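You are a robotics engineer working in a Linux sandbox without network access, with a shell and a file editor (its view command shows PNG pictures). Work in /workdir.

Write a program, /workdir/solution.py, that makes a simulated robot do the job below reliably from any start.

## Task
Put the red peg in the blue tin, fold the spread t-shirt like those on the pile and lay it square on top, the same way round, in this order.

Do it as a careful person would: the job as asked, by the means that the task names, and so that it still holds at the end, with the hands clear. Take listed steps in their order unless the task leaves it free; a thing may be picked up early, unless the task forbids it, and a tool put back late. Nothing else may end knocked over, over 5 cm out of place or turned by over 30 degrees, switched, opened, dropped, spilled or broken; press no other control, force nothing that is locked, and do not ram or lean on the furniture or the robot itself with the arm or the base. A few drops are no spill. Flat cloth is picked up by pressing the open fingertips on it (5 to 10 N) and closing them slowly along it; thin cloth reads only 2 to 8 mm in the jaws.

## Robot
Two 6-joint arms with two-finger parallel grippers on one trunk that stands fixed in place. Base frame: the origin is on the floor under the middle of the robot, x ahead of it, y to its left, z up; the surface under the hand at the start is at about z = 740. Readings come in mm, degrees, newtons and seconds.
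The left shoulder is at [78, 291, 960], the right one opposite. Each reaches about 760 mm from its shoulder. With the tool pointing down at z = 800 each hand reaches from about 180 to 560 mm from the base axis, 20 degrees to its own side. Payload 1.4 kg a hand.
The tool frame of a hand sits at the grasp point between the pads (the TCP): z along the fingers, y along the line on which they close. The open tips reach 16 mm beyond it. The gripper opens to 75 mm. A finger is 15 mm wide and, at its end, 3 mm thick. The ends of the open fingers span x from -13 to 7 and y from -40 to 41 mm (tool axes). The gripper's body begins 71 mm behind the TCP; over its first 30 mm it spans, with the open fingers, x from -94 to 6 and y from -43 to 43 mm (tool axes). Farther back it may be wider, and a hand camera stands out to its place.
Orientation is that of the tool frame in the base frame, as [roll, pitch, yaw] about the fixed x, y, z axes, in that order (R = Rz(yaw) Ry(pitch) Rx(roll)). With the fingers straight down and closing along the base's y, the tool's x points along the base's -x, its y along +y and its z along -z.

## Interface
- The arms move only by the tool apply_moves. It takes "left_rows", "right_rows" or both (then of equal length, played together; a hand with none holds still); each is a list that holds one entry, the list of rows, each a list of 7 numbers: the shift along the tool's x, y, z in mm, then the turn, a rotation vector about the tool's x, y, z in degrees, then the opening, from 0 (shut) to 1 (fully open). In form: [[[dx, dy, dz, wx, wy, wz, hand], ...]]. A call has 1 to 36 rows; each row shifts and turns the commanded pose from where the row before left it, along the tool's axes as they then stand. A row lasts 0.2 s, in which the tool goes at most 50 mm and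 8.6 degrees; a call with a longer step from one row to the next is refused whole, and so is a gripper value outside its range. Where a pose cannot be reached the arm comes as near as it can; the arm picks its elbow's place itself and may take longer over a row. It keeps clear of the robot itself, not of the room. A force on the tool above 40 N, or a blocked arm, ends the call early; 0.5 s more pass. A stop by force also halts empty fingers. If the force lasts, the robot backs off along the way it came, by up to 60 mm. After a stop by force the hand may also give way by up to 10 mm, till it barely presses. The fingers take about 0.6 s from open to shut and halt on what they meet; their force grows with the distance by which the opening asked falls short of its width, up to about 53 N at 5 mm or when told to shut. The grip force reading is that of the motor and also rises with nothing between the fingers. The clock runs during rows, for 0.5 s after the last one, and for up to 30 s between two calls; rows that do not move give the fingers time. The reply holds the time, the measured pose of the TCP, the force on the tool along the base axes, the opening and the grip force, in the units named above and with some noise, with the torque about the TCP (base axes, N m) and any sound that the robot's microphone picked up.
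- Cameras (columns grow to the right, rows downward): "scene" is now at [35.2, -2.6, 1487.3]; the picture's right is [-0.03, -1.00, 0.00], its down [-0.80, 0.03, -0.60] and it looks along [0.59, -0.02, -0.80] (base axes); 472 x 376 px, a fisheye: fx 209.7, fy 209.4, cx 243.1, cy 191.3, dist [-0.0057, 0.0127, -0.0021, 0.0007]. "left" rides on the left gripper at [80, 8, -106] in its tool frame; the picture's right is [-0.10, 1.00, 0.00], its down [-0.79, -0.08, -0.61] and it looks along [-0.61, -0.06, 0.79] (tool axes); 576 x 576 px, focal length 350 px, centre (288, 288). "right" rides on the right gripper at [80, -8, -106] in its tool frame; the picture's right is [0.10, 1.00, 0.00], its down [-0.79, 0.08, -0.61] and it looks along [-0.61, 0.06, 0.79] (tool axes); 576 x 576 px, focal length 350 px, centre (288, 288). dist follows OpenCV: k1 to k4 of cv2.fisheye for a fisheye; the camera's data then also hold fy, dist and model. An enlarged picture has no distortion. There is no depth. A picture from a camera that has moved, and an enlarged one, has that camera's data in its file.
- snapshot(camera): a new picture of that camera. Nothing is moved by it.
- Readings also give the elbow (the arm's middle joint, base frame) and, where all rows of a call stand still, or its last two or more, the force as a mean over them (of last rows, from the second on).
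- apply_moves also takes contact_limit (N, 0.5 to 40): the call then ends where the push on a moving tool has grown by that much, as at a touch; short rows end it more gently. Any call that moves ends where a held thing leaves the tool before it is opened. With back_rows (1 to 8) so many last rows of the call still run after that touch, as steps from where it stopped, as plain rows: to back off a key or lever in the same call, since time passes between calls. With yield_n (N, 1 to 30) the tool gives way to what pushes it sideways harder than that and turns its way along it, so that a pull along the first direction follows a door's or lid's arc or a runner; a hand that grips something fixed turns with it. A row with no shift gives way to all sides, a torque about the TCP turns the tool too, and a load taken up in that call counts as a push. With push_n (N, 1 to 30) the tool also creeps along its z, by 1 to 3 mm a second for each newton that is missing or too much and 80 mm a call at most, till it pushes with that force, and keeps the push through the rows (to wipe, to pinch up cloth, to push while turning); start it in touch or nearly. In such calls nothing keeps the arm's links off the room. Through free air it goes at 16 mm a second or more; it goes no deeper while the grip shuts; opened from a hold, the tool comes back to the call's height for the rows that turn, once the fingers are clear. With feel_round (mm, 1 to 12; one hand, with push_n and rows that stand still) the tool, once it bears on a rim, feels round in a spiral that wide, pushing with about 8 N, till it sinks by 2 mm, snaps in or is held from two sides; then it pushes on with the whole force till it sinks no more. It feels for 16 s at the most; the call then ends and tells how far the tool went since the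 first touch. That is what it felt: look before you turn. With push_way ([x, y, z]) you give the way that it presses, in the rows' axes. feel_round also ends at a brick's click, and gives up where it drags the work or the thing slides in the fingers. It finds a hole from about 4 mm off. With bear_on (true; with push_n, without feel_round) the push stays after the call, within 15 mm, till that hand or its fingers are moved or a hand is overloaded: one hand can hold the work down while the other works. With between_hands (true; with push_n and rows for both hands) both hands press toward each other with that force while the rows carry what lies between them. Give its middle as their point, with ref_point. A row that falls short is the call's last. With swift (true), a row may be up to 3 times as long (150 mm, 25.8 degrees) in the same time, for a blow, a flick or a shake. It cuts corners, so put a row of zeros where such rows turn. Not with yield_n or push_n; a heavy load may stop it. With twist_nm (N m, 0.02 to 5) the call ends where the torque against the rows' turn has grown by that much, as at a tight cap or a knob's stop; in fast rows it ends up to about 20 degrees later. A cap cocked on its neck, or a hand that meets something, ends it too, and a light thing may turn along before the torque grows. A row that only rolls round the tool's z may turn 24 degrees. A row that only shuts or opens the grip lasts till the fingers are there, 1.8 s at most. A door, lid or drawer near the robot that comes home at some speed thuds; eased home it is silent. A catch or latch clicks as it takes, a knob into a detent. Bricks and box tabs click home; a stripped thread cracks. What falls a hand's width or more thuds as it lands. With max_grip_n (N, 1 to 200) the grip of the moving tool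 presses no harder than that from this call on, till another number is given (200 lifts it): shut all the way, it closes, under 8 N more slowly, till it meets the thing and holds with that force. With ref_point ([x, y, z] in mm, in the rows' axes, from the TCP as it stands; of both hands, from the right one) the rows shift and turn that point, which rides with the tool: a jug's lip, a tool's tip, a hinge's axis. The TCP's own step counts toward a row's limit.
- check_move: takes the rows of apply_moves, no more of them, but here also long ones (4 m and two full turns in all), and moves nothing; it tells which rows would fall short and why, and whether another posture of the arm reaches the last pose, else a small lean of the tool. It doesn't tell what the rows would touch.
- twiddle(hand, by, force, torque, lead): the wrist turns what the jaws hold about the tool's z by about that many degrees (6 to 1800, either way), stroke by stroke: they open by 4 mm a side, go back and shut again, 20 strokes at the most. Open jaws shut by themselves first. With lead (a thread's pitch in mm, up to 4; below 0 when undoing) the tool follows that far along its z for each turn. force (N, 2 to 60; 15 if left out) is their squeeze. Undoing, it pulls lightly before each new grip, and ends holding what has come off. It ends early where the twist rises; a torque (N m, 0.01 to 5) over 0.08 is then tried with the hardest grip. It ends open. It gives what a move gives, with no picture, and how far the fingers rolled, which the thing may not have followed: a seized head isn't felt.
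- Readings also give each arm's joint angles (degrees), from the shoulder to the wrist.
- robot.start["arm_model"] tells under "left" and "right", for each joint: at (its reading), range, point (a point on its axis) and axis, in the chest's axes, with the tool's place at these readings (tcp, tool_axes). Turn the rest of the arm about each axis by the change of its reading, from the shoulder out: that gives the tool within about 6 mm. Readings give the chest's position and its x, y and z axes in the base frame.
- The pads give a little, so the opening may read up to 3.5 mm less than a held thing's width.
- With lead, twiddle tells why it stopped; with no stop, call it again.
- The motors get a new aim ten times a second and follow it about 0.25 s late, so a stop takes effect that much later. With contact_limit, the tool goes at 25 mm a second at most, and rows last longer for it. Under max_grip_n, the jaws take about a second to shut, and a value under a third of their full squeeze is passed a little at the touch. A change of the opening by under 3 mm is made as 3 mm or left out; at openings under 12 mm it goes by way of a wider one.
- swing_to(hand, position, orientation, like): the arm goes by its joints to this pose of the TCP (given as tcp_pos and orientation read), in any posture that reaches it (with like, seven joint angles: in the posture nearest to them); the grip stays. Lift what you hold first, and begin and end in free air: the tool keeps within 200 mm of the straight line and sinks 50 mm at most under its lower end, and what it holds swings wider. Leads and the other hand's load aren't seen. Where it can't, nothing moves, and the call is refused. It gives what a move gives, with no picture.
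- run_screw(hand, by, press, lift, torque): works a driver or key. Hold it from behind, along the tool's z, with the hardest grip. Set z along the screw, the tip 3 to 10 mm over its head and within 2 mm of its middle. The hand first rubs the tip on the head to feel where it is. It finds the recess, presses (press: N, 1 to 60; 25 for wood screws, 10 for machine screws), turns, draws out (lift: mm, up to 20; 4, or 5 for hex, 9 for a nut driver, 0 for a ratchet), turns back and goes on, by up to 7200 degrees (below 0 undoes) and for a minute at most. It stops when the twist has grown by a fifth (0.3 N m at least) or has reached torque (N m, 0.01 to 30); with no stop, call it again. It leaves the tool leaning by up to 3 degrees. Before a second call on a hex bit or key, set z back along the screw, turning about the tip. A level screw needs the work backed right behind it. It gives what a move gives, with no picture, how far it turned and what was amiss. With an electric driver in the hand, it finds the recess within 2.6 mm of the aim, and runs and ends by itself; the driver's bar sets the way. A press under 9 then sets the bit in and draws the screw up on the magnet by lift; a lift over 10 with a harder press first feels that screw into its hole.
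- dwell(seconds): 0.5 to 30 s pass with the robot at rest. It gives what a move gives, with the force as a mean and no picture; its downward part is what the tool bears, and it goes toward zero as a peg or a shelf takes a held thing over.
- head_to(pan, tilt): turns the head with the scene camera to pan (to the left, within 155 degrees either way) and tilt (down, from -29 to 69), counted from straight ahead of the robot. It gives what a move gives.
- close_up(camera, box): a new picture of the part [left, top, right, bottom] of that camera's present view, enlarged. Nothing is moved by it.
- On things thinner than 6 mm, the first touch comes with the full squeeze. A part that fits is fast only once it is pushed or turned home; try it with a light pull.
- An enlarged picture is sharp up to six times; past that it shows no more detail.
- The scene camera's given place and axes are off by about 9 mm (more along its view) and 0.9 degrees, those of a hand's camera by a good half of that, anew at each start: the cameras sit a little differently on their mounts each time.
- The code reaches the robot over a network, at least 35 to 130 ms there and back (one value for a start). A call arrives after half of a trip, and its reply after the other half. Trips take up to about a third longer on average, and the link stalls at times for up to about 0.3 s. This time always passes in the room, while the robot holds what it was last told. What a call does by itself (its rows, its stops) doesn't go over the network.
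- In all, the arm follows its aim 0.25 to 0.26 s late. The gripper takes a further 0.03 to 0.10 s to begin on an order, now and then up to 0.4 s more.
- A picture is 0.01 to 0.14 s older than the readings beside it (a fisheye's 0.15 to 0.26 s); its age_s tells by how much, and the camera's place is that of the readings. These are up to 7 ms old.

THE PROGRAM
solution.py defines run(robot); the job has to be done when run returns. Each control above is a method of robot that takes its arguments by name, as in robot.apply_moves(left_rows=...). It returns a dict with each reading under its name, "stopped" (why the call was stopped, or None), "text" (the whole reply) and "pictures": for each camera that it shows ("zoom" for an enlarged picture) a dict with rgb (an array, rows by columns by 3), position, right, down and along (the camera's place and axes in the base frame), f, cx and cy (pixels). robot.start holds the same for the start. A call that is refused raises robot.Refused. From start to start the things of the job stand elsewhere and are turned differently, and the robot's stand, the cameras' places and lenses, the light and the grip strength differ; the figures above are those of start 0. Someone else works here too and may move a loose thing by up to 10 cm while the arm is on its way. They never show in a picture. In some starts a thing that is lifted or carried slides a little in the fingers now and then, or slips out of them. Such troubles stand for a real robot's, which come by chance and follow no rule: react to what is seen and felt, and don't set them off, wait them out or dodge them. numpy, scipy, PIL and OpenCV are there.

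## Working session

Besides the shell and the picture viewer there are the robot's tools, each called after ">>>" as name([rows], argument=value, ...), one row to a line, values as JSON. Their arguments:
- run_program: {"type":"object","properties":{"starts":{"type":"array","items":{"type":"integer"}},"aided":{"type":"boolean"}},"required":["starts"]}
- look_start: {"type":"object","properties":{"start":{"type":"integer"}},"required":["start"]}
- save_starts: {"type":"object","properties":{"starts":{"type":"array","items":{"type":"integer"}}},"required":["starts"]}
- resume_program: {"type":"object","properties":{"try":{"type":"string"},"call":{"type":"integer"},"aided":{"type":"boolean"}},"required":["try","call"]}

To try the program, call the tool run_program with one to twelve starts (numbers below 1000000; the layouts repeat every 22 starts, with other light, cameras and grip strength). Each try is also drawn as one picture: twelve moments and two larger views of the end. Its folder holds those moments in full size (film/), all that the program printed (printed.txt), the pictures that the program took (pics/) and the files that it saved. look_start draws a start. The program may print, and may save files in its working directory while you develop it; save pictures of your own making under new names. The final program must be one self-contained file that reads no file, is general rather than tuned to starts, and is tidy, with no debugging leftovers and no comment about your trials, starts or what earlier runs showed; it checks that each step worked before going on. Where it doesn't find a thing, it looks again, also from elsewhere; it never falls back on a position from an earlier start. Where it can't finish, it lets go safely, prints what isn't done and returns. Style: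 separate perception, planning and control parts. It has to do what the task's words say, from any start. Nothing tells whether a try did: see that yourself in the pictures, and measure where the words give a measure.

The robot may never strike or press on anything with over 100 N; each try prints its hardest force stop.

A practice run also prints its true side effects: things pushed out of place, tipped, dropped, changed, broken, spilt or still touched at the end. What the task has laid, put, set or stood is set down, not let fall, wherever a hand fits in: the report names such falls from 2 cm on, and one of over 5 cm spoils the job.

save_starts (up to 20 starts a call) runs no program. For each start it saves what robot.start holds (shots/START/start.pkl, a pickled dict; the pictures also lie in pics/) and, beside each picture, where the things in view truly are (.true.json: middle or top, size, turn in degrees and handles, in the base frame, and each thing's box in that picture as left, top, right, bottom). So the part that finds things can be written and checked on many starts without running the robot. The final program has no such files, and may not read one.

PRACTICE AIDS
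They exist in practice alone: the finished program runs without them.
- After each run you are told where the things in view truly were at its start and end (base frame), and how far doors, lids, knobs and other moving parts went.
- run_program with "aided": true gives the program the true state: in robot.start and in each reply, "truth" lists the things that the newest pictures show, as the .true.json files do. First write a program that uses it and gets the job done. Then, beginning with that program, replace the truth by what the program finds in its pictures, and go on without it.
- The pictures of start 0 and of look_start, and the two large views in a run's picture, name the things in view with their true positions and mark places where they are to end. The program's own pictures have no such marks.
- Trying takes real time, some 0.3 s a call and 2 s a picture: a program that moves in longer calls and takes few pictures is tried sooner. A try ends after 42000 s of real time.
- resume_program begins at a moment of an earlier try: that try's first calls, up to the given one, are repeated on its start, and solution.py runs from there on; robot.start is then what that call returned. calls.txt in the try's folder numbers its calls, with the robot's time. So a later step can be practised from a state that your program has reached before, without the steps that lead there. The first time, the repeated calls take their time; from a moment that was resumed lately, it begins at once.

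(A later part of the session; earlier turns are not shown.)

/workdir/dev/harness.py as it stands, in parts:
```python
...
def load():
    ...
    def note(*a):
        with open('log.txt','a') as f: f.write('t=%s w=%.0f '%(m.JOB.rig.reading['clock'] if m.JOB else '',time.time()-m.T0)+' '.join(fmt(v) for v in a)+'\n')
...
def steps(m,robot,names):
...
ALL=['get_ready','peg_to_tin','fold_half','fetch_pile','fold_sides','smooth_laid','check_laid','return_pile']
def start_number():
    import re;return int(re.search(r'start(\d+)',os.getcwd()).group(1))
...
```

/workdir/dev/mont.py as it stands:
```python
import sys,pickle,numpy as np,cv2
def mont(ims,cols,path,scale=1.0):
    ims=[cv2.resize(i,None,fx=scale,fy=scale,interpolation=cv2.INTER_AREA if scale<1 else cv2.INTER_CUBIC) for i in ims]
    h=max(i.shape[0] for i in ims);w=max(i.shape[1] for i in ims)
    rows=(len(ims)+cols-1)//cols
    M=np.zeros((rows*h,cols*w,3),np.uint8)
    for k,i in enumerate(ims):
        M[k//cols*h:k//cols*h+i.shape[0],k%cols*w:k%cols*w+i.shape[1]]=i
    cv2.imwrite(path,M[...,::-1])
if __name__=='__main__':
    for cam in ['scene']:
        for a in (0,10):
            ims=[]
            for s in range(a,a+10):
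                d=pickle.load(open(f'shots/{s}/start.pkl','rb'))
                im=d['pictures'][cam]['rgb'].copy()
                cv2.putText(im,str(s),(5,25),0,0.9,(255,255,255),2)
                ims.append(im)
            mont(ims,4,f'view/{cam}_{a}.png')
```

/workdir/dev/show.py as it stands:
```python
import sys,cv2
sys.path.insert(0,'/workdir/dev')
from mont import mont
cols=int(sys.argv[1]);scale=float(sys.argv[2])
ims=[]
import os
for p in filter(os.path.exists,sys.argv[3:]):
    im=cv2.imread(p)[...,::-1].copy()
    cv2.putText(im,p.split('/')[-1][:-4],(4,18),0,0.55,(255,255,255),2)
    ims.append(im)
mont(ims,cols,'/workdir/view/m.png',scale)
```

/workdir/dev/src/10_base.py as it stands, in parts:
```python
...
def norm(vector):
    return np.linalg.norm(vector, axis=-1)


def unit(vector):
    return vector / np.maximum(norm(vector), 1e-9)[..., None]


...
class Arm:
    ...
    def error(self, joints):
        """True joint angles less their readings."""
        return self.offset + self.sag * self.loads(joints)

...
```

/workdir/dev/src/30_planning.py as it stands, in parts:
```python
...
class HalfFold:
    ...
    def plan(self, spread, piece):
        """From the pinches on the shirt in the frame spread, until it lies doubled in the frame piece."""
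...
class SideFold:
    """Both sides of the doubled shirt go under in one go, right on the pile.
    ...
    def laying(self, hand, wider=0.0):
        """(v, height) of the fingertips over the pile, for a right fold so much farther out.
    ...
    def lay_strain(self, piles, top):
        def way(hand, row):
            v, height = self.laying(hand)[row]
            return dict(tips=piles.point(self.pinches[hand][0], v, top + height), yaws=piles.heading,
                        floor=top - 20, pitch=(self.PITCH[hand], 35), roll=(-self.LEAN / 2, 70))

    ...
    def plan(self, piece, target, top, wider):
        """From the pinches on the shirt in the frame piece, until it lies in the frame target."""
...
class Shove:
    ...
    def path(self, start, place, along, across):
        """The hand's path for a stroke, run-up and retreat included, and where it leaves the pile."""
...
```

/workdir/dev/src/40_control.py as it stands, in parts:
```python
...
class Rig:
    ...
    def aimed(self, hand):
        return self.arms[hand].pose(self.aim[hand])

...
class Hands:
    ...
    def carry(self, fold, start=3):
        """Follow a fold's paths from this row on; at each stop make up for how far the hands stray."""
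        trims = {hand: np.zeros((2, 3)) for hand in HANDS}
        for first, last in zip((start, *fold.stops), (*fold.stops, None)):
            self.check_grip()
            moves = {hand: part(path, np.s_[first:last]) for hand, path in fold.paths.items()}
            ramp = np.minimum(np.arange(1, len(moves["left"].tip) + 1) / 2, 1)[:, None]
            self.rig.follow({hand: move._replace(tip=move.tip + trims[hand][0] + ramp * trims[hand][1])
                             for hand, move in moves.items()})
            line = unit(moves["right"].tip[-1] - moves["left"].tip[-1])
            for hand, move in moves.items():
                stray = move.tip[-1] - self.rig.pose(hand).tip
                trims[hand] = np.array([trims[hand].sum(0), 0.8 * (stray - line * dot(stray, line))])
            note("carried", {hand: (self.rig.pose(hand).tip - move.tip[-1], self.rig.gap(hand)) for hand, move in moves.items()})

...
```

View /workdir/view/m.png

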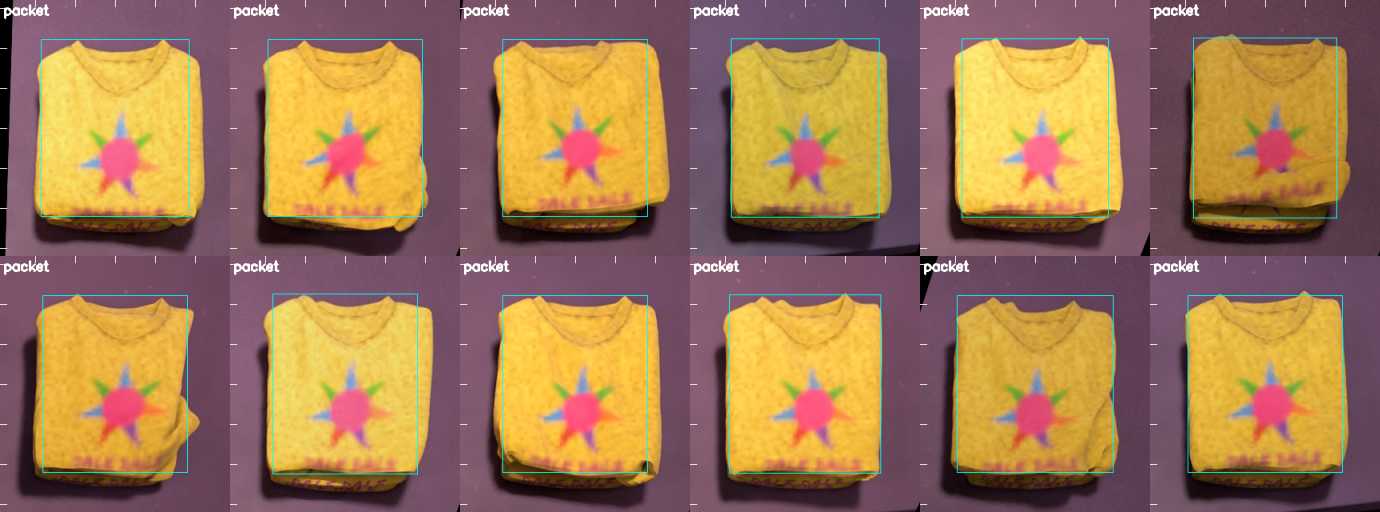

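```bash
cd /workdir; for s in 426 429 434 431 418 422 423; do echo == $s; grep -E "carried|^.*edge|wider|pinched|SLIP" runs/034_start$s/log.txt | tail -n +5 | cut -d' ' -f3- | awk '{printf "%s\n",$0}' | sed 's/carried //' | head -9 | cut -c1-100; done; python3 dev/show.py 7 0.7 $(for s in 426 429 434 431; do ls runs/034_start$s/held*.png runs/034_start$s/piece.png| head -7; done)
```

```text
== 426
pinched {l:([-3.4 -2.7 -2.8] 4.1) r:([-2.9  3.6 -2.2] 7.0)}
{l:([15.9  2.7 -1.5] 3.7) r:([-5.9  3.1 -5.9] 6.7)}
{l:([10.3  0.1 -6.8] 3.7) r:([-8.   3.4  3.1] 6.7)}
{l:([12.3 -0.1 -4.8] 3.7) r:([-8.8 -0.8 -7.1] 6.3)}
{l:([ 8.9  0.7 -1.5] 3.3) r:([-7.8 -0.3  4.3] 6.3)}
{l:([ 7.7 -3.   2.8] 3.3) r:([-9.7  1.4  1.1] 6.3)}
{l:([ 9.1 -7.2  8.2] 3.3) r:([-7.6 -1.3  3.7] 6.3)}
edge ([-4. 13. 27.] [19. 21. 22.])
wider {l:2.70 r:0.30}
== 429
SLIP in gather (6.5 6.5)
pinched {l:([-2.3 -1.8 -6. ] 6.0) r:([ 1.7  4.1 -1.2] 5.0)}
{l:([  6.5   1.9 -16.9] 4.6) r:([-7.8  1.5 -6.1] 4.8)}
{l:([ 7.8  1.3 -4.9] 4.6) r:([-7.9  3.2 -3. ] 4.8)}
{l:([ 8.1  3.  -6. ] 4.3) r:([-5.6 -4.1  0. ] 4.8)}
{l:([  7.9   5.1 -25.8] 4.3) r:([-4.   1.7  0.6] 4.8)}
{l:([ 6.6 -2.4 29. ] 4.3) r:([-9.1 -6.3  2.7] 4.8)}
{l:([ 5.5 -4.6 15.8] 4.3) r:([-8.1 -2.   4. ] 4.8)}
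edge ([11. 32. 42.] [26. 29. 32.])
== 434
pinched {l:([-3.4 -1.9 -3.2] 7.8) r:([-0.5  4.2  1.1] 6.8)}
{l:([ 6.8  4.9 -6.5] 7.1) r:([-10.4  -0.7  -5.5] 6.8)}
{l:([ 8.5  1.7 -8.8] 7.1) r:([-9.4  4.8 -2.5] 6.8)}
{l:([  7.1   2.1 -11.4] 7.1) r:([-9.9  2.1 -1.7] 6.8)}
{l:([ 6.9  0.1 -6.2] 7.1) r:([-7.2 -2.1  4.8] 6.8)}
{l:([ 5.7 -3.5 15.5] 7.1) r:([-7.6 -4.2  2.1] 6.8)}
{l:([ 2.3 -0.3  3.9] 7.1) r:([-9.6  0.9  0.3] 6.8)}
edge ([15. 23. 26.] [24. 26. 29.])
wider {l:0.15 r:-3.6}
== 431
pinched {l:([-1.6 -1.7 -2.4] 3.2) r:([0.2 4.2 0. ] 7.5)}
{l:([ 9.7  3.6 -4.5] 2.90) r:([-4.7 -0.9 -7.5] 5.2)}
{l:([ 5.5  1.5 -8.4] 2.90) r:([-7.2  8.1  3. ] 5.2)}
{l:([ 8.  -1.3 -3.7] 2.90) r:([-6.3  0.3 -2.9] 4.9)}
{l:([5.7 2.3 2.3] 2.90) r:([-9.  -2.2  0.6] 4.9)}
{l:([ 4.4 -4.   2.7] 2.90) r:([-7.1  0.7  3.7] 4.9)}
{l:([ 7.5 -7.5  9.8] 2.90) r:([-5.9 -3.7  5.8] 4.9)}
edge ([-3. 19. 20.] [18. 18. 19.])
wider {l:5.2 r:1.95}
== 418
SLIP in gather (6.6 8.1)
pinched {l:([-1.8 -2.4 -1.2] 3.1) r:([-4.1  2.2 -5.1] 5.3)}
pinched {l:([-2.7 -0.3 -4.3] 6.8)}
{l:([ 1.5  2.6 -8.1] 4.4) r:([-0.3  0.2 -6.6] 5.1)}
{l:([ 0.4 -2.2 -5.3] 4.4) r:([-3.6  3.1 -0.1] 5.1)}
{l:([ 0.2 -1.2 -2. ] 4.4) r:([-2.5  4.2  4.7] 4.8)}
{l:([1.  3.3 2.6] 4.2) r:([-3.4  1.7 -0.6] 4.8)}
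{l:([-1.9  0.3 -0.3] 4.2) r:([-5.7  1.8 -0.1] 4.8)}
{l:([ 0.9 -3.   8.5] 4.2) r:([-4.1 -3.   2.4] 4.8)}
== 422
pinched {l:([-0.1 -2.2  0.3] 7.4) r:([1.1 5.  2. ] 6.7)}
{l:([ 9.5  4.  -4.7] 4.2) r:([-4.4  2.6 -5.1] 6.4)}
{l:([ 5.6 -1.5 -4.1] 4.2) r:([-7.7  6.5  0.6] 6.4)}
{l:([ 6.1  3.8 -5.6] 3.8) r:([-7.3  0.1 -3.9] 6.4)}
{l:([8.  0.3 3.9] 3.8) r:([-6.7 -4.9  2.5] 6.4)}
{l:([ 2.8 -4.2 -0.1] 3.8) r:([-8.6  1.3  1.9] 6.4)}
{l:([ 5.6 -8.4 10.6] 3.8) r:([-7.8  0.4  1.4] 6.4)}
edge ([21.1 29.  30. ] [26. 27. 28.])
wider {l:-2.85 r:-3.3}
== 423
pinched {l:([ 0.6 -2.8 -0. ] 4.5) r:([-0.7  2.9 -1.1] 5.2)}
{l:([ 6.6  1.  -4.2] 4.0) r:([-2.7 -1.3 -8.8] 5.1)}
{l:([ 2.8 -2.8 -4.5] 4.0) r:([-5.4  3.3 -0.3] 5.1)}
{l:([ 2.1  2.9 -6.5] 4.0) r:([-4.1  6.3  5.3] 5.0)}
{l:([ 1.   1.8 -3.5] 4.0) r:([-6.8 -1.1 -2.2] 5.0)}
{l:([ 3.6 -0.4  6.1] 4.0) r:([-4.6 -1.   4. ] 5.0)}
{l:([ 1.8 -3.1  7.2] 4.0) r:([-5.5 -0.2  0.5] 5.0)}
edge ([ 9. 17. 21.] [24. 26. 27.])
wider {l:3.1 r:-2.70}
```

View /workdir/view/m.png

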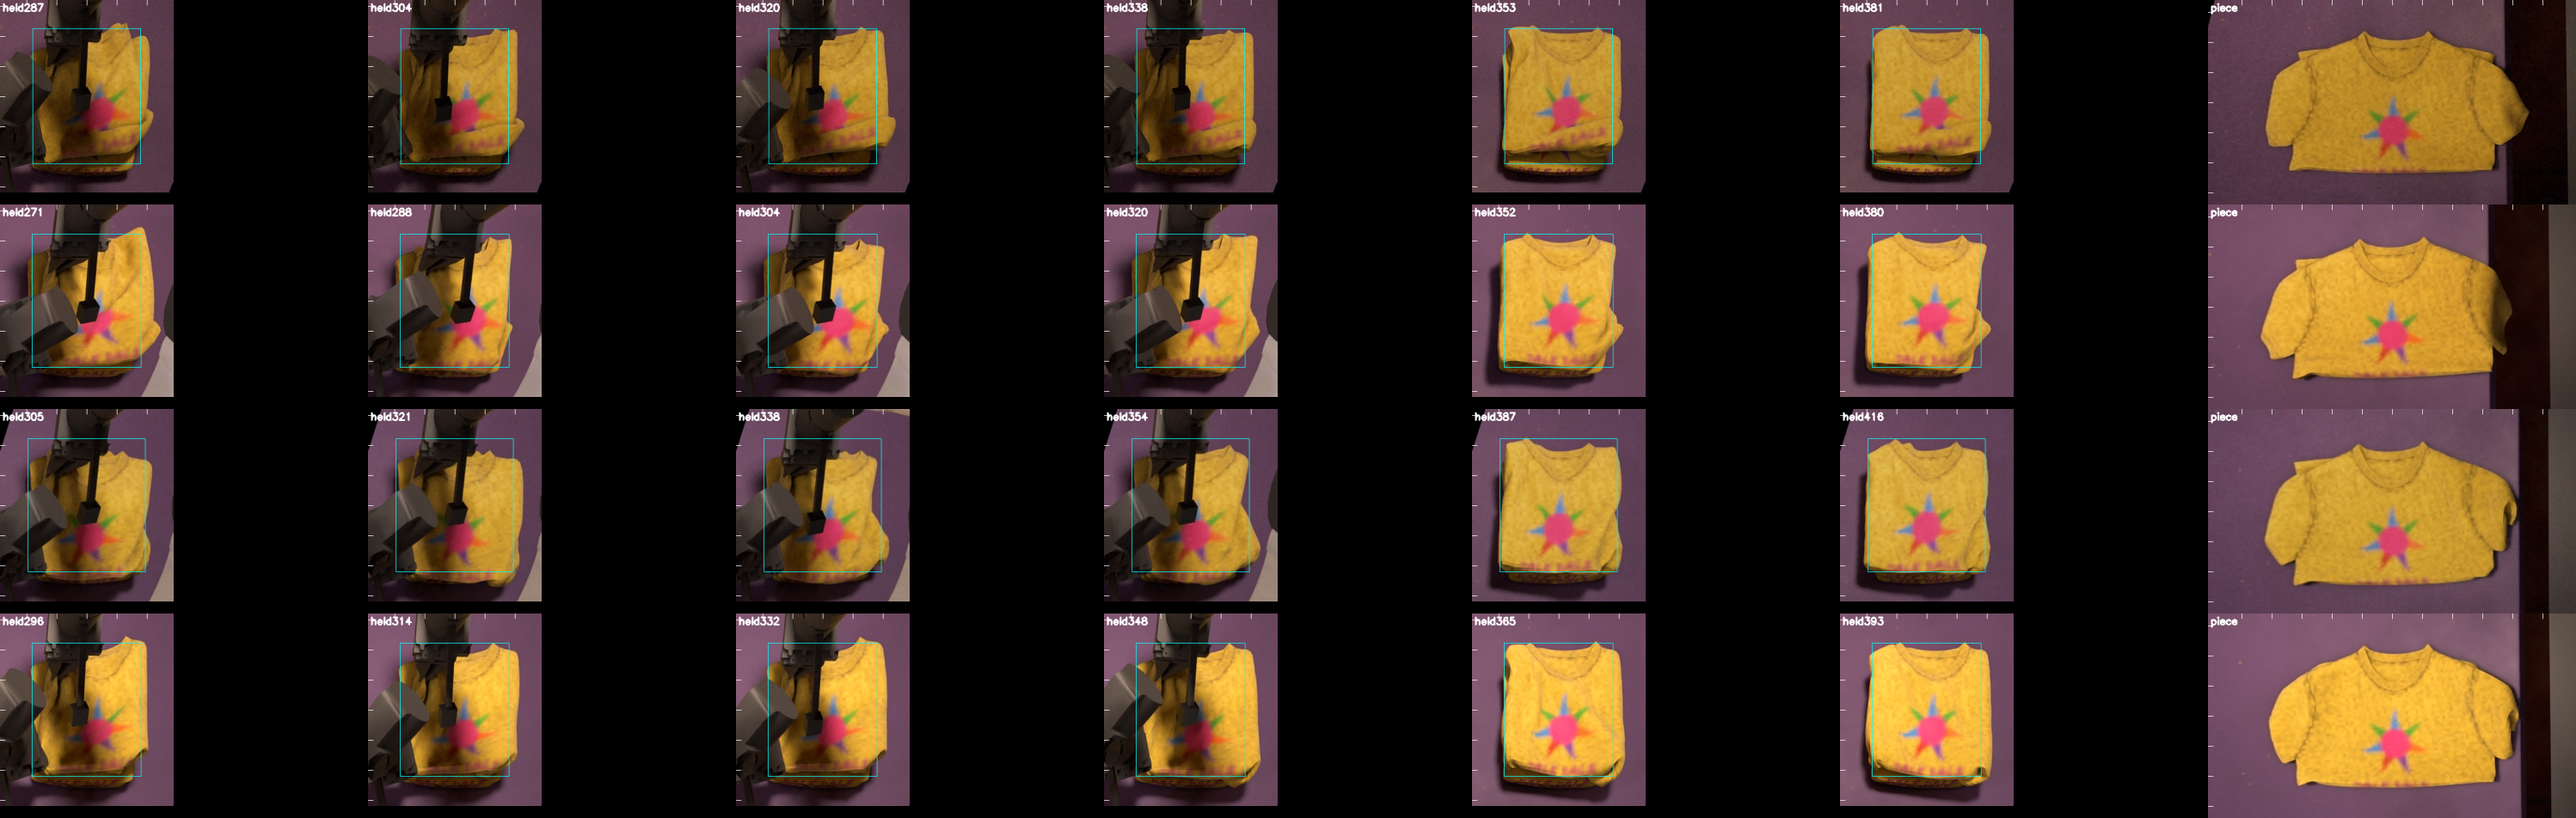

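```bash
cd /workdir; cat > dev/rep3.py <<'E'
import sys,glob,re,numpy as np
R=[]
for d in sorted(sum([glob.glob('/workdir/runs/%s_*'%a) for a in sys.argv[1:]],[])):
    n=int(d.split('start')[1]);L=[l.split(' ',2)[-1].strip() for l in open(d+'/log.txt')]
    k=[i for i,l in enumerate(L) if l.startswith('bare')]
    if not k: continue
    L=L[k[-1]:];num=lambda l:[float(x) for x in re.findall(r'-?\d+\.?\d*',l)]
    C=np.array([num(l) for l in L if l.startswith('carried')])
    if len(C)<6: continue
    C=C[:6];T=[num(l) for l in L if l.startswith('TRUE')];E=[num(l) for l in L if l.startswith('edge')]
    P=[l for l in open(d+'/log.txt') if 'places' in l][-1];P=num(P.split('places')[1])
    if not T or len(E[0])<6: continue
    R.append((n%22,n,(C[1:,0]-C[1:,4]).mean(),C[-1,3],C[-1,7],np.abs(C[1:,2]).max(),C[3,2],C[4,2],T[0][8],T[0][2],E[0][2]-E[0][0],E[-1][2]-E[-1][0] if len(E[-1])>5 else 0,T[-1][2],T[-1][3],T[-1][18],*P[3:6],P[6]))
print('lay n tension gapL gapR zmax z3 z4 NLu NRu1 spread1 spreadEnd NRuEnd NRvEnd top pile cost')
for r in sorted(R): print(' '.join('%5.0f'%x if i not in(3,4,18) else '%4.1f'%x for i,x in enumerate(r)))
A=np.array(R);np.set_printoptions(precision=2,suppress=True,linewidth=200);print(np.corrcoef(A.T)[[9,10,11],2:])
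E
python3 dev/rep3.py 032 033 034
```

```text
lay n tension gapL gapR zmax z3 z4 NLu NRu1 spread1 spreadEnd NRuEnd NRvEnd top pile cost
    0   396     9  3.1  6.3    10     4    -1  -117  -127     6     2  -134   -91   819   391  -250   -15  4.2
    0   418     4  4.2  4.8     8     3    -0  -104  -112     5     3  -117   -92   814   409  -275   -15  4.1
    1   397    10  7.3  6.7    11     0     8  -110  -132     1     2  -129   -89   810   424  -325    -5  5.1
    1   419    12  4.3  7.3    10    -4    10  -123  -121     2     8  -121   -82   815   425  -300    -5  4.9
    2   376    13  5.8  7.0    13   -10     9  -115  -116     4     8   -98  -109   814   440  -250    -5  4.7
    2   398    10  3.2  4.7    11     2     4  -112  -121    10     2  -122   -92   815   442  -250    -5  4.7
    2   420    15  3.2  6.7     9    -1     4  -112  -107    12     7   -92  -107   812   442  -250    -5  4.7
    3   377     8  7.1  6.5     7    -4     1  -109   -99    10     2  -110  -113   807   370  -275   -25  4.1
    3   399     9  4.0  4.8     6    -6     4  -113  -126     2     0  -119  -104   811   370  -275   -25  4.1
    4   378    10  6.2  5.1    10    -8     9  -116   -93    11    10   -82  -109   813   425  -275     5  6.3
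    4   400    11  4.0  6.5    12    -2     1  -114  -100     8     7  -105  -100   820   443  -275   -15  6.2
    4   422    13  3.8  6.4    11     4    -0  -116  -100     9     2  -114   -91   815   423  -275    -5  5.8
    5   379    10  4.1  5.2    10    -9     7  -108   -79    25    13  -107  -119   813   431  -250    -5  4.8
    5   401     5  3.7  6.7    10     0     2  -113  -111     7     8  -120   -75   816   432  -250    -5  4.9
    5   423     8  4.0  5.0     7    -4     6  -114  -122    12     3  -112   -93   815   432  -275    -5  4.8
    6   380    16  4.4  4.8    10    -3     6  -109  -111    14     2  -107  -105   813   407  -275   -15  3.7
    7   381    10  5.6  6.4     8    -5     1  -110  -113    12     2  -118  -116   809   376  -250   -15  4.1
    8   426    18  3.3  6.3     8    -2     3  -102   -69    31    15   -91   -88   825   444  -250    -5  5.4
   11   385    17  5.6  7.0    10    -8    10  -125   -96    21     6  -105  -117   814   441  -325    -5  8.3
   11   407    12  4.0  6.7    13    -3    12  -116   -96    19     6  -134  -108   809   442  -325    -5  8.5
   11   429    14  4.3  4.8    29   -26    29  -119   -66    31    28   -93   -66   820   442  -325     5  8.4
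   12   408    17  4.2  5.0    12    10     7  -120  -109     4    14   -90  -112   818   437  -300     5  5.7
   13   387    11  5.5  6.6     7    -2    -0  -112  -128     3     4  -103  -101   811   437  -250    -5  4.7
   13   409    10  5.9  6.6     5     0    -0  -122  -122     2     3  -135   -89   810   436  -250    -5  4.6
   13   431    13  2.9  4.9    10     2     3  -106   -86    23     1  -113   -99   816   436  -275    -5  4.4
   14   410     9  5.9  6.7     9     2     2  -112   -94    16     2  -116  -100   811   397  -275   -15  4.9
   15   389    13  4.2  3.8    13   -13     8  -113  -123     5    20   -84  -107   817   426  -300    -5  8.2
   15   411    12  3.2  4.5     9    -3     6  -118   -98    23     3  -118   -92   812   444  -300    -5  8.4
   15   433    13  3.2  7.0    11    10     8  -109  -108     3     4  -112   -84   810   423  -350    -5  9.0
   16   412    12  4.2  6.5    12     1    11  -120  -130    12     5  -120   -81   816   424  -300     5  5.5
   16   434    15  7.1  6.8    16    -6    16  -116  -108    11     4  -106   -92   820   426  -325     5  5.3
   18   392    13  5.8  7.6    12    -1     5  -107  -112     3     3  -116  -105   808   475  -250    -5  4.8
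   19   393     9  4.2  5.1    12    -8     8  -115  -126     7     7  -107  -121   809   415  -275    -5  4.8
   19   437    13  3.5  6.9    10     2     6  -113  -107     8     5  -106   -86   814   413  -275    -5  4.4
   20   394     9  6.5  6.8     5     1     2  -114  -119     6     3  -108  -102   815   411  -250   -15  4.2
[[ 0.36 -0.16 -0.1   0.38 -0.31  0.31  0.2   1.    0.83  0.48  0.38  0.03  0.32  0.24 -0.11  0.17  0.35]
 [ 0.35 -0.27 -0.26  0.36 -0.4   0.39  0.11  0.83  1.    0.4   0.23  0.04  0.34  0.22 -0.11  0.2   0.33]
 [ 0.33 -0.15 -0.3   0.68 -0.61  0.62 -0.15  0.48  0.4   1.    0.63  0.14  0.49  0.35 -0.21  0.49  0.47]]
```

```bash
cd /workdir; grep -E "parts|places" runs/034_start{429,434,433,426}/log.txt | cut -c1-220; grep carried runs/034_start429/log.txt | sed -n 4,9p | cut -c1-100; awk '$2>262 && $2<272' runs/034_start429/track.txt | cut -d' ' -f1-14; sed -n '/^class Arm/,/^def /p' dev/src/10_base.py
```

```text
runs/034_start429/log.txt:t=152.4 w=185 parts 3.5 [0.8] [0.9] 0.93 [2.1] -16.6 -16.6 281.6 [505.8 125.8]
runs/034_start429/log.txt:t=152.4 w=185 places ([ 441.6 -100. ] -90.0) ([ 441.6 -325. ] 5.0) 8.4 (66 299)
runs/034_start434/log.txt:t=159.0 w=175 parts 1.14 [0.8] [0.3] 0.67 [2.4] -32.5 -32.5 225.7 [555.5 176.1]
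runs/034_start434/log.txt:t=159.0 w=175 places ([435.7 -75. ] -90.0) ([ 425.7 -325. ] 5.0) 5.3 (99 298)
runs/034_start433/log.txt:t=153.2 w=174 parts 4.4 [0.9] [0.5] 0.94 [2.3] -36.6 -36.6 282.7 [520.5 170. ]
runs/034_start433/log.txt:t=153.2 w=174 places ([ 442.7 -100. ] -90.0) ([ 422.7 -350. ] -5.0) 9.0 (102 313)
runs/034_start426/log.txt:t=151.1 w=183 parts 1.16 [0.5] [0.7] 1.26 [1.8] -40.7 -40.7 284.4 [535.1 230.6]
runs/034_start426/log.txt:t=151.1 w=183 places ([469.4   0. ] -90.0) ([ 444.4 -250. ] -5.0) 5.4 (177 285)
t=263.3 w=1241 carried {l:([  6.5   1.9 -16.9] 4.6) r:([-7.8  1.5 -6.1] 4.8)}
t=264.5 w=1264 carried {l:([ 7.8  1.3 -4.9] 4.6) r:([-7.9  3.2 -3. ] 4.8)}
t=265.8 w=1290 carried {l:([ 8.1  3.  -6. ] 4.3) r:([-5.6 -4.1  0. ] 4.8)}
t=267.7 w=1338 carried {l:([  7.9   5.1 -25.8] 4.3) r:([-4.   1.7  0.6] 4.8)}
t=270.1 w=1398 carried {l:([ 6.6 -2.4 29. ] 4.3) r:([-9.1 -6.3  2.7] 4.8)}
t=271.2 w=1435 carried {l:([ 5.5 -4.6 15.8] 4.3) r:([-8.1 -2.   4. ] 4.8)}
1 263.3 60.98 27.02 51.77 38.93 102.31 73.81 60.4 29.2 51.8 40.7 102.7 71.7
0 263.3 1.97 20.6 50.69 66.03 67.37 12.17 1.9 21.6 50.6 69.2 67.3 14.5
1 264.5 62.14 34.91 48.62 33.81 102.58 75.14 61.6 34.3 50.3 35.4 103.1 73.5
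0 264.5 0.05 16.9 60.74 59.75 73.3 5.83 0.6 18.0 60.9 62.8 72.4 8.0
1 265.8 64.82 49.54 39.54 22.7 103.93 78.41 64.2 48.5 42.2 24.5 104.3 76.7
0 265.8 -5.79 19.36 68.16 54.83 79.85 -7.67 -5.7 18.3 68.4 57.3 79.3 -6.1
1 267.7 66.86 72.96 35.99 -6.18 103.23 85.5 66.3 72.7 36.3 -3.3 104.5 84.4
0 267.7 -6.12 33.37 69.38 52.65 99.9 -17.66 -6.4 32.6 69.1 54.7 98.4 -17.3
1 270.1 65.74 54.61 58.68 13.15 108.18 71.35 65.8 56.7 58.9 13.9 108.4 72.3
0 270.1 0.5 34.79 89.36 35.85 89.96 -4.78 0.2 33.8 89.3 38.3 91.0 -5.9
1 271.2 64.52 51.77 78.92 -1.19 107.46 69.61 64.8 53.4 78.6 -0.8 108.3 70.8
0 271.2 6.1 38.09 95.2 26.72 91.17 1.0 5.8 36.7 95.1 29.2 91.3 -0.4
class Arm:
    """Kinematics of one arm, and how its true joints differ from their readings."""

    USED = [0, 1, 3, 4, 5, 6]       # the readings of the joints that exist
    STRAIGHTEST_ELBOW = 36.0
    LINK_KG = (1.3, 1.0, 0.45, 1.0)

    def __init__(self, start, hand):
        model, chest = start["arm_model"][hand], np.array(start["chest position"])
        self.home = np.array(model["at"])[self.USED]
        self.limits = np.array(model["range"])[self.USED]
        self.limits[2, 0] = self.STRAIGHTEST_ELBOW
        self.pivots = np.array(model["point"])[self.USED] + chest
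        self.hinges = unit(np.array(model["axis"])[self.USED])
        self.axes = nearest_rotation(np.array(model["tool_axes"]).T)
        self.tip = np.array(model["tcp"]) + chest + self.axes @ FINGERTIPS
        self.wrist = self.pivots[5] + self.hinges[5] * dot(
            self.pivots[4] - self.pivots[5], self.hinges[5])
        self.offset = np.zeros(6)       # true angle less reading, without load
        self.sag = np.zeros(6)          # the same for each N m of load

    def chain(self, joints):
        """The hand's pose, and the pivot and axis of every joint."""
        rotation, shift = np.eye(3), np.zeros(joints.shape[:-1] + (3,))
        pivots, hinges = [], []
        for i, (pivot, hinge) in enumerate(zip(self.pivots, self.hinges)):
            pivots.append(apply(rotation, pivot) + shift)
            hinges.append(apply(rotation, hinge) + 0 * shift)
            rotation = rotation @ turn((joints[..., i, None] - self.home[i]) * hinge)
            shift = pivots[-1] - apply(rotation, pivot)
        pose = Pose(apply(rotation, self.tip) + shift, rotation @ self.axes)
        return pose, np.stack(pivots, -2), np.stack(hinges, -2)

    def pose(self, joints):
        return self.chain(joints)[0]

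    def solve(self, pose):
        """Elbow-up joint angles for a pose, and their least distance from a limit."""
        base, shoulder, elbow, knuckle = self.pivots[:4]
        whole = pose.axes @ self.axes.T
        wrist = pose.tip + apply(whole, self.wrist - self.tip)
        pointing = apply(whole, self.hinges[5])
        heading, home_heading = heading_of(wrist - base), heading_of(self.wrist - base)

        def planar(vector, facing=home_heading):
            return vector[..., 2] + 1j * dot(vector, toward(facing))

        upper, fore, last = (planar(b - a) for a, b in (
            (shoulder, elbow), (elbow, knuckle), (knuckle, self.wrist)))
        last_turn = np.angle(planar(pointing, heading) / planar(self.hinges[5]))
        span = (planar(wrist - base, heading) - last * np.exp(1j * last_turn)
                - planar(shoulder - base))
        cosine = (abs(span) ** 2 - abs(upper) ** 2 - abs(fore) ** 2) / (2 * abs(upper * fore))
        bent = abs(fore) * np.exp(1j * np.arccos(np.clip(cosine, -1, 1)))
        upper_now = span / (abs(upper) + bent)
        turns = np.degrees(np.stack(np.broadcast_arrays(
            0, np.angle(upper_now / upper), np.angle(upper_now * bent / fore), last_turn), -1))
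        across = toward(home_heading + 90)
        swivel = wrap(heading - home_heading)
        rest = inverse(turn(swivel[..., None] * UP) @ turn(turns[..., 3:] * across)) @ whole
        fifth, sixth = self.hinges[4:]
        side = np.cross(fifth, sixth)
        leaned = apply(rest, sixth)
        lean = np.degrees(np.arctan2(leaned @ side, leaned @ sixth))
        rolled = apply(inverse(turn(lean[..., None] * fifth)) @ rest, fifth)
        roll = np.degrees(np.arctan2(rolled @ np.cross(sixth, fifth), rolled @ fifth))
        joints = wrap(self.home + np.concatenate([
            swivel[..., None] * np.sign(self.hinges[0, 2]),
            np.diff(turns, axis=-1) * np.sign(self.hinges[1:4] @ across),
            lean[..., None], roll[..., None]], -1))
        margin = np.minimum(joints - self.limits[:, 0], self.limits[:, 1] - joints).min(-1)
        return joints, margin - 100 * np.maximum(abs(cosine) - 1, 0)

    def reach(self, pose):
        """The same as solve, with each pose leaned as little as it takes to be reached."""
        leans = np.arange(3, 19, 3)[:, None, None] * toward(np.arange(0, 360, 45))
        leans = turn(np.r_[np.zeros((1, 3)), leans.reshape(-1, 3)])
        joints, margin = self.solve(Pose(pose.tip[..., None, :], leans @ pose.axes[..., None, :, :]))
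        best = np.argmax(np.minimum(margin, 0), -1)[..., None, None]
        return np.take_along_axis(joints, best, -2)[..., 0, :], margin.max(-1)

    def loads(self, joints):
        """Roughly the torque of the arm's own weight about each joint, in N m."""
        pose, pivots, hinges = self.chain(joints)
        places = ((pivots[..., 1, :] + pivots[..., 2, :]) / 2,
                  (pivots[..., 2, :] + pivots[..., 3, :]) / 2,
                  pivots[..., 4, :], pivots[..., 5, :] + 40 * pose.axes[..., 2])
        torque = 0
        for place, kg, last in zip(places, self.LINK_KG, (1, 2, 3, 5)):
            lever = place[..., None, :] - pivots
            torque = torque + dot(np.cross(lever, -9.81e-3 * kg * UP), hinges) * (np.arange(6) <= last)
        return torque

    def error(self, joints):
        """True joint angles less their readings."""
        return self.offset + self.sag * self.loads(joints)

    def bearing(self, points):
        """Heading from the arm's base to these points."""
        return heading_of(np.asarray(points)[..., :2] - self.pivots[0, :2])
```

```bash
cd /workdir; grep -n -A8 "^def hand_axes" dev/src/10_base.py; cat > dev/rep4.py <<'E'
import sys;sys.path.insert(0,'/workdir/dev')
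from harness import *
import re
m=load();R=[]
for d in sorted(sum([glob.glob('/workdir/runs/%s_*'%a) for a in sys.argv[1:]],[])):
    n=int(d.split('start')[1]);raw=open(d+'/log.txt').read().splitlines();k=[i for i,l in enumerate(raw) if ' bare' in l]
    if not k: continue
    raw=raw[k[-1]:];tt=lambda l:float(l.split()[0][2:]);num=lambda l:[float(x) for x in re.findall(r'-?\d+\.?\d*',l.split(' ',2)[-1])]
    C=[l for l in raw if 'carried' in l][:6];E=[num(l) for l in raw if ' edge' in l];T=[num(l) for l in raw if 'TRUE' in l]
    if len(C)<6 or len(E[0])<6: continue
    j=pickle.load(open(glob.glob(d+'/ck_fetchpile*')[0],'rb'));K=np.loadtxt(d+'/track.txt')
    def pose(h,t):
        r=K[(K[:,0]==(h=='left'))&(abs(K[:,1]-t)<.05)][0];a=j.arms[h];return a.pose(r[8:14]+a.error(r[8:14]))
    t0=tt([l for l in raw if 'pinched' in l][0]);out=[]
    for h in m.HANDS:
        A=[]
        for t in [t0]+[tt(l) for l in C]:
            line=m.unit(pose('right',t).tip-pose('left',t).tip);x=line@pose(h,t).axes
            A.append((np.degrees(np.arctan2(x[2],abs(x[0]))),np.degrees(np.arcsin(x[1]))))
        A=np.array(A);out+=[A[0,0],*(A[[1,4,6],0]-A[0,0]),*(A[[1,4],1]-A[0,1])]
    dist=np.linalg.norm(pose('right',t0).tip-pose('left',t0).tip);t=tt(C[2])
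    c=np.array([num(l) for l in C])
    R.append((n%22,n,E[0][2]-E[0][0],np.mean([e[2]-e[0] for e in E[:-2]]),T[0][2],np.mean([x[2] for x in T[:-2]]),(c[1:,0]-c[1:,4]).mean(),np.linalg.norm(pose('right',t).tip-pose('left',t).tip)-dist,*out))
print('lay n spread1 spreadM NRu1 NRuM tension stretch | left: pitch d1 d4 d6 yaw1 yaw4 | right same')
for r in sorted(R,key=lambda r:r[3]): print(' '.join('%4.0f'%x for x in r))
A=np.array(R);np.set_printoptions(precision=2,suppress=True,linewidth=200);print(np.corrcoef(A.T)[[2,3,4,5],6:])
E
python3 dev/rep4.py 027 028 032 033 034
```

```text
97:def hand_axes(yaw, pitch=0.0, roll=0.0):
98-    """Fingers down, closing across the heading yaw, then leaned.
99-
100-    Pitch swings the fingers toward that heading and keeps both tips level;
101-    roll swings them to the left of it.
102-    """
103-    yaw, pitch, roll = (np.asarray(a, float)[..., None] for a in (yaw, pitch, roll))
104-    return (turn(yaw * UP) @ turn(roll * [1, 0, 0]) @ turn(pitch * [0, -1, 0])
105-            @ np.diag([-1.0, 1.0, -1.0]))
lay n spread1 spreadM NRu1 NRuM tension stretch | left: pitch d1 d4 d6 yaw1 yaw4 | right same
  13  409    2    2 -122 -133   10   -1   29   11    8    6   -2   -1  -12   37   35   32   -6   -6
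  13  343    2    2 -108 -108    8    2   36   10   -3    1    1   -2  -15   41   36   37   -8   -4
   3  399    2    2 -126 -120    9    5   37   18   -5  -11   -3   -6  -10   19   13   14   -6   -7
  13  387    3    4 -128 -116   11   -3   31   15    3    4   -5   -3  -11   34   35   31   -9   -5
  11  341    6    4  -96  -98   16    1   39    6   -2    1    1   -5   -8   37   27   29   -6   -4
   3  377   10    5  -99 -112    8    5   34   14   -0   -8   -3   -4  -13   21   20   19   -7   -6
   7  381   12    6 -113 -121   10   -1   32   19   -2   -6   -4   -4  -25   39   40   30   -8   -6
   9  339    8    8  -89  -94    9    3   37   13   -9  -10   -1   -3  -12   26   20   17   -4   -3
   0  330   15  nan -116  nan    8    1   31   24    3   -1   -1   -3  -10   26   25   20  -10   -5
   1  331    2  nan  -94  nan    8    0   39   12    0    2   -2   -1  -18   37   40   35   -9   -4
  18  392    3    2 -112 -121   13   -4   38   15   -1   -0    1    2  -11   35   34   32  -10   -4
   0  396    6    3 -127 -133    9    4   36   11   -3  -10   -5   -3   -6   20   15   12   -9   -8
   1  397    1    3 -132 -134   10    5   35    8   -2   -0   -2   -0   -7   37   28   20   -7   -1
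   0  418    5    3 -112 -116    4    6   37    9   -2   -1    1    3   -4   19   19   15   -4   -1
  15  433    3    4 -108 -107   13    1   36   12    7    6    1    4   -6   45   30   22   -6   -0
   2  398   10    5 -121 -123   10   -1   30   15    6    6   -4   -1  -16   39   37   37   -7   -5
  19  437    8    5 -107 -107   13   -1   30   16    1   -0    1    3  -11   38   35   22   -8   -5
  19  393    7    5 -126 -115    9    2   31    9   -3   -4   -4   -2  -11   33   36   32   -5   -3
   5  401    7    5 -111 -114    5    2   37   11   -1   -0   -3   -1  -14   40   38   36  -11   -5
   4  422    9    6 -100 -108   13   -0   35   10    2    1   -2   -1  -12   38   32   29   -8   -6
   4  356    6    6  -92  -92   13   -0   33    8   -4   -2   -3   -3  -11   34   31   27   -8   -6
  11  363    6    6 -120 -120   12   -3   37   12    1    6    3   -1   -9   40   29   31   -7   -2
   6  380   14    6 -111 -116   16   -4   35   18   -2   -3   -3   -4   -9   28   29   20   -8   -6
  20  394    6    7 -119 -113    9    1   35   16   -0    0   -4   -2  -16   30   29   26   -8   -5
   2  420   12    7 -107 -104   15   -6   31   19    9   11    0   -4  -16   42   39   37   -7   -5
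  14  366    7    7  -98  -98   15   -3   30   11    1   -4   -2   -0  -18   48   48   32   -7   -4
   2  376    4    7 -116 -111   13   -3   30   19    8   12    1   -6  -12   37   34   34   -8   -7
   5  423   12    8 -122 -120    8    4   36    6   -1    1    3    2   -5   33   34   31   -6   -2
   1  419    2    8 -121 -116   12    2   35    9    4    7    0   -1  -11   42   33   32   -8   -7
   3  333    8    8 -117 -117    6    0   30   28    7    0   -4   -3  -21   30   32   30   -8   -3
  15  389    5    9 -123 -103   13    1   35    8   -1    1    1   -5  -17   47   38   36   -6   -6
   4  400    8    9 -100 -107   11   -1   34   17    6    7   -1   -2  -18   38   34   34   -9   -5
   2  354    9    9 -124 -124   12   -1   30   19    9   11    0   -3  -11   36   35   37   -4   -2
   1  375    9    9 -119 -119   16   -1   34    6    0    2   -3   -5   -8   42   27   24   -9   -6
   5  335   10   10 -108 -108    6    3   38    5   -5   -3    1   -5  -10   35   32   31   -7   -5
   6  336   12  nan -118  nan   16   -1   35   18    1   -9   -2   -6  -18   33   32   32   -7   -6
  21  351    8    8 -125 -125   13   -2   34   11   -3  -10    2    2  -18   46   53   39  -10   -5
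  15  411   23    8  -98 -115   12   -2   34   12   -1    1    2    1   -7   37   30   27   -9   -5
  11  385   21    9  -96 -105   17   -5   32   13    6    8   -3   -4   -9   37   28   23   -8   -5
   8  360   10   10 -112 -112   17   -5   29   23   12   15   -0   -5  -24   48   41   46   -9   -6
  15  367   10   10 -116 -116   12    2   34    8    1    2   -1   -2  -10   50   35   30   -8   -6
   4  378   11   10  -93  -93   10   -1   28   18   -1   -3   -3   -5  -24   61   52   42  -10   -4
  14  410   16   10  -94 -105    9    4   37   13   -2   -5   -4   -0  -16   30   28   26   -9   -3
  16  412   12   10 -130 -129   12   -9   33    5   -3  -11   -3   -1  -18   56   42   38  -12   -5
  16  434   11   10 -108 -103   15   -6   34    6   -1    2   -0   -4  -13   49   33   31   -8   -4
  12  408    4   13 -109 -101   17   -8   37    5   -3   -0   -1    7   -5   39   35   31   -4    4
  11  407   19   13  -96 -113   12    1   37    9    2    6    1   -1   -6   42   26   29   -8   -3
   5  379   25   15  -79  -99   10    3   36   10    2    5   -4   -6  -11   34   34   32   -8   -5
  16  368   16   16 -114 -114   13   -2   36    4   -1    1   -5   -2  -11   45   35   32  -10   -6
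  13  431   23   16  -86  -94   13   -3   30   19    8    7    1    3  -12   38   40   32   -9   -6
   7  337   17   17 -114 -114   10    1   35   18   -4   -8   -0   -3  -14   35   29   29   -8   -5
  17  369   17   17 -101 -101   20   -5   40    5   -9   -1   -4   -9  -30   69   51   56  -11   -6
   8  426   31   22  -69  -87   18   -8   30   13    4    6    3    1  -17   44   37   36   -9   -4
  15  345   25   23  -80  -76   12    1   36   11   -1    0    0   -4  -22   53   49   43   -9   -6
  20  350   24   24  -88  -88   12   -3   30   24   11   10   -1    1  -12   31   35   21   -9   -4
  11  429   31   24  -66  -95   14   -3   33    1   -3    4   -2  -11   -8   45   23   31   -3   -6
  12  364   34   29  -79  -83   16   -6   31    7    4    6   -2   -2  -11   50   34   33   -5   -3
[[ 0.32 -0.34 -0.21 -0.02  0.12  0.19  0.03 -0.2  -0.07  0.24  0.1   0.15 -0.08 -0.13]
 [  nan   nan   nan   nan   nan   nan   nan   nan   nan   nan   nan   nan   nan   nan]
 [ 0.27 -0.19 -0.01 -0.08  0.04  0.22  0.13 -0.13 -0.09  0.19  0.08  0.11  0.07  0.02]
 [  nan   nan   nan   nan   nan   nan   nan   nan   nan   nan   nan   nan   nan   nan]]
numpy/_core/fromnumeric.py:3860: RuntimeWarning: Mean of empty slice.
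  return _methods._mean(a, axis=axis, dtype=dtype,
numpy/_core/_methods.py:144: RuntimeWarning: invalid value encountered in scalar divide
  ret = ret.dtype.type(ret / rcount)
```

```bash
cd /workdir; cat > dev/sub.py <<'E'
def sub(p,*pairs):
    p='/workdir/dev/src/'+p;s=open(p).read()
    for a,b in pairs:
        assert s.count(a)==1,(a,s.count(a));s=s.replace(a,b)
    open(p,'w').write(s)
E
python3 - <<'E'
import sys;sys.path.insert(0,'/workdir/dev')
from sub import sub
sub('30_planning.py',('''            v, height = self.laying(hand)[row]
''','''            v, height = self.laying(hand, wider=22)[row]      # with reach to spare
'''))
sub('40_control.py',('''                stray = move.tip[-1] - self.rig.pose(hand).tip
''','''                stray = np.clip(move.tip[-1] - self.rig.pose(hand).tip, -12, 12)
'''))
E
cat dev/t7.py | head -30
cat > solution.py <<'E'
import sys; sys.path.insert(0,'/workdir/dev')
from harness import *
def run(robot):
    m=load();n=start_number()
    errors=m.Job.fold_errors;plan=m.SideFold.plan;laying=m.SideFold.laying
    lays=['base','drag','ease','drag ease','base'] if n%2 else ['base','ease','drag ease','drag','base']
    st=dict(now=lays.pop(0),relief=None)
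    def fold_errors(s,bare):
        errors(s,bare);m.note('was',st['now'])
        if st['relief'] is None:
            r=s.rig;line=m.unit(r.pose('right').tip-r.pose('left').tip)
            t=line@(r.pose('left').tip-r.aimed('left').tip-r.pose('right').tip+r.aimed('right').tip);st['relief']=max(t-2,6);m.note('tension',t)
        if not lays: return {}
        st['now']=lays.pop(0);return {'left':np.array([99,99])}
    def laid(s,hand,wider=0.):
        p=laying(s,hand,wider)
        if 'drag' in st['now']:
            edge,turning=p[12];x=0 if hand=='left' else -10
            for k,way in enumerate(([p[0,0],edge+65,edge-6+x,edge-3+x/2],[p[0,1],turning+42,turning+36,turning+10])): p[:13,k]=np.interp(np.arange(13),[0,7,11,12],way)
        return p
    def planned(s,piece,target,top,wider):
        s.STRETCH=8-(st['relief'] if 'ease' in st['now'] else 0);return plan(s,piece,target,top,dict(left=0,right=0))
    m.Job.fold_errors=fold_errors;m.SideFold.plan=planned;m.SideFold.laying=laid
    steps(m,robot,ALL[:6])
E
python3 dev/t7.py 429 434 433 426 2>&1 | tail -12
```

```text
import sys;sys.path.insert(0,'/workdir/dev')
from harness import *
from multiprocessing import Pool
m=load();N=[];m.note=lambda *a:N.append(a)
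def one(d):
    j=pickle.load(open(glob.glob(d+'/ck_pegtotin*')[0],'rb'));L=j.pile.length+5;t=time.process_time()
    hf=m.HalfFold(j.arms,j.shirt,L,j.tin);sf=m.SideFold(j.arms,j.shirt,L,188,j.tin)
    piece,work=m.plan_places(hf,sf,j.shirt,j.spread,j.pile,j.room());t=time.process_time()-t
    f1=hf.plan(j.spread,piece);f2=sf.plan(piece.moved(-6,6),work,782,dict(left=0,right=0))
    p=m.part(f2.paths['left'],0)
    old=[l.split('places ')[1].strip() for l in open(d+'/log.txt') if 'places' in l][0]
    return ' '.join(map(str,[d[-3:],old.rsplit(' (',1)[0],'=>',N[-1][1].origin,N[-1][1].heading,N[-1][2].origin,N[-1][2].heading,round(N[-1][3],1),'pitch',round(np.degrees(np.arccos(-p.axes[2,2]))),'tipdist',round(m.norm(p.tip[:2]-j.tin.centre)-50),'gaps',[round(m.tin_gap(f.paths['left'],j.tin).min()) for f in (f1,f2)],'margins',[round(j.arms[h].solve(f.paths[h])[1].min()) for f in (f1,f2) for h in m.HANDS],round(t),'\n     ',*[np.round(x,1) for x in N[-2][1:]]]))
with Pool(4) as P:
    for r in P.map(one,[glob.glob('/workdir/runs/02[67]_start%s'%a)[0] for a in sys.argv[1:]]): print(r)
Traceback (most recent call last):
  File "/workdir/dev/t7.py", line 14, in <module>
    for r in P.map(one,[glob.glob('/workdir/runs/02[67]_start%s'%a)[0] for a in sys.argv[1:]]): print(r)
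                        ~~~~~~~~~~~~~~~~~~~~~~~~~~~~~~~~~~~~~~~~~~~^^^
IndexError: list index out of range
```

```bash
cd /workdir; sed -i "s#glob.glob('/workdir/runs/02\[67\]_start%s'%a)\[0\]#sorted(glob.glob('/workdir/runs/*_start%s'%a))[-1]#" dev/t7.py; python3 dev/t7.py 429 434 433 426 408 407 412 378 364 345 420 419 2>&1 | cut -c1-210
```

```text
429 ([ 441.6 -100. ] -90.0) ([ 441.6 -325. ] 5.0) 8.4 => [ 441.6 -100. ] -90.0 [ 441.6 -325. ] -5.0 9.1 pitch 35 tipdist 82 gaps [11, 6] margins [7, 11, 6, 7] 6 
      3.5 [0.8] [0.9] 1.1 [2.6] -16.3 -16.3 281.6 [505.8 125.8]
434 ([435.7 -75. ] -90.0) ([ 425.7 -325. ] 5.0) 5.3 => [460.7 -25. ] -90.0 [ 425.7 -275. ] -5.0 5.2 pitch 35 tipdist 52 gaps [-3, 8] margins [9, 11, 7, 8] 7 
      1.1 [0.5] [0.4] 1.0 [2.2] -35.7 -35.7 225.7 [555.5 176.1]
433 ([ 442.7 -100. ] -90.0) ([ 422.7 -350. ] -5.0) 9.0 => [ 442.7 -100. ] -90.0 [ 442.7 -350. ] -15.0 9.8 pitch 35 tipdist 122 gaps [22, 8] margins [8, 10, 7, 6] 7 
      4.4 [0.9] [0.5] 1.0 [3.] -17.6 -17.6 282.7 [520.5 170. ]
426 ([469.4   0. ] -90.0) ([ 444.4 -250. ] -5.0) 5.4 => [469.4  25. ] -90.0 [ 464.4 -225. ] -5.0 6.7 pitch 35 tipdist 62 gaps [8, 6] margins [8, 10, 5, 4] 8 
      1.2 [0.5] [1.9] 1.1 [2.1] -39.3 -39.3 284.4 [535.1 230.6]
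408 ([447.3 -50. ] -90.0) ([ 437.3 -300. ] 5.0) 5.7 => [447.3 -50. ] -90.0 [ 437.3 -300. ] 5.0 5.8 pitch 35 tipdist 83 gaps [7, 10] margins [10, 9, 8, 8] 5 
      1.2 [0.5] [0.3] 1.4 [2.4] -38.6 -38.6 237.3 [497.9 172.5]
407 ([ 442.3 -100. ] -90.0) ([ 442.3 -325. ] -5.0) 8.5 => [ 442.3 -100. ] -90.0 [ 442.3 -325. ] -5.0 8.8 pitch 35 tipdist 83 gaps [6, 7] margins [6, 11, 5, 6] 7 
      3.4 [0.8] [0.7] 1.0 [2.7] -16.3 -16.3 282.3 [506.  125.8]
412 ([434. -50.] -90.0) ([ 424. -300.] 5.0) 5.5 => [434. -75.] -90.0 [ 424. -325.] -5.0 5.5 pitch 30 tipdist 99 gaps [10, 18] margins [11, 11, 5, 8] 6 
      1.1 [0.8] [0.3] 0.9 [2.4] -34.1 -34.1 224.0 [550.8 172.6]
378 ([469.9 -25. ] -90.0) ([ 424.9 -275. ] 5.0) 6.3 => [469.9 -25. ] -90.0 [ 424.9 -275. ] 5.0 7.2 pitch 40 tipdist 71 gaps [10, 7] margins [12, 10, 8, 7] 7 
      1.2 [0.5] [2.7] 0.6 [2.2] -34.6 -34.6 284.9 [511.  178.3]
364 ([447.4 -50. ] -90.0) ([ 437.4 -300. ] 5.0) 5.6 => [447.4 -50. ] -90.0 [ 437.4 -300. ] 5.0 5.8 pitch 35 tipdist 82 gaps [12, 9] margins [9, 9, 7, 10] 5 
      1.2 [0.6] [0.3] 1.4 [2.4] -38.2 -38.2 237.4 [499.2 172. ]
345 ([466.6 -25. ] -90.0) ([ 421.6 -275. ] -5.0) 5.1 => [441.6 -50. ] -90.0 [ 421.6 -300. ] -5.0 8.5 pitch 30 tipdist 71 gaps [11, 15] margins [9, 11, 6, 7] 7 
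      4.3 [0.6] [0.4] 0.9 [2.3] -36.9 -36.9 281.6 [518.2 167.5]
420 ([451.6   0. ] -90.0) ([ 441.6 -250. ] -5.0) 4.7 => [451.6   0. ] -90.0 [ 461.6 -250. ] -15.0 4.9 pitch 30 tipdist 84 gaps [12, 20] margins [10, 11, 7, 8] 6 
      1.1 [0.5] [0.4] 0.7 [2.1] -21.6 -21.6 241.6 [593.7 227.9]
419 ([434.6 -50. ] -90.0) ([ 424.6 -300. ] -5.0) 4.9 => [459.6 -50. ] -90.0 [ 404.6 -300. ] -15.0 5.1 pitch 35 tipdist 73 gaps [12, 8] margins [9, 12, 5, 7] 7 
      1.1 [0.6] [0.5] 0.9 [2.] -18.3 -18.3 224.6 [542.9 170.2]
```

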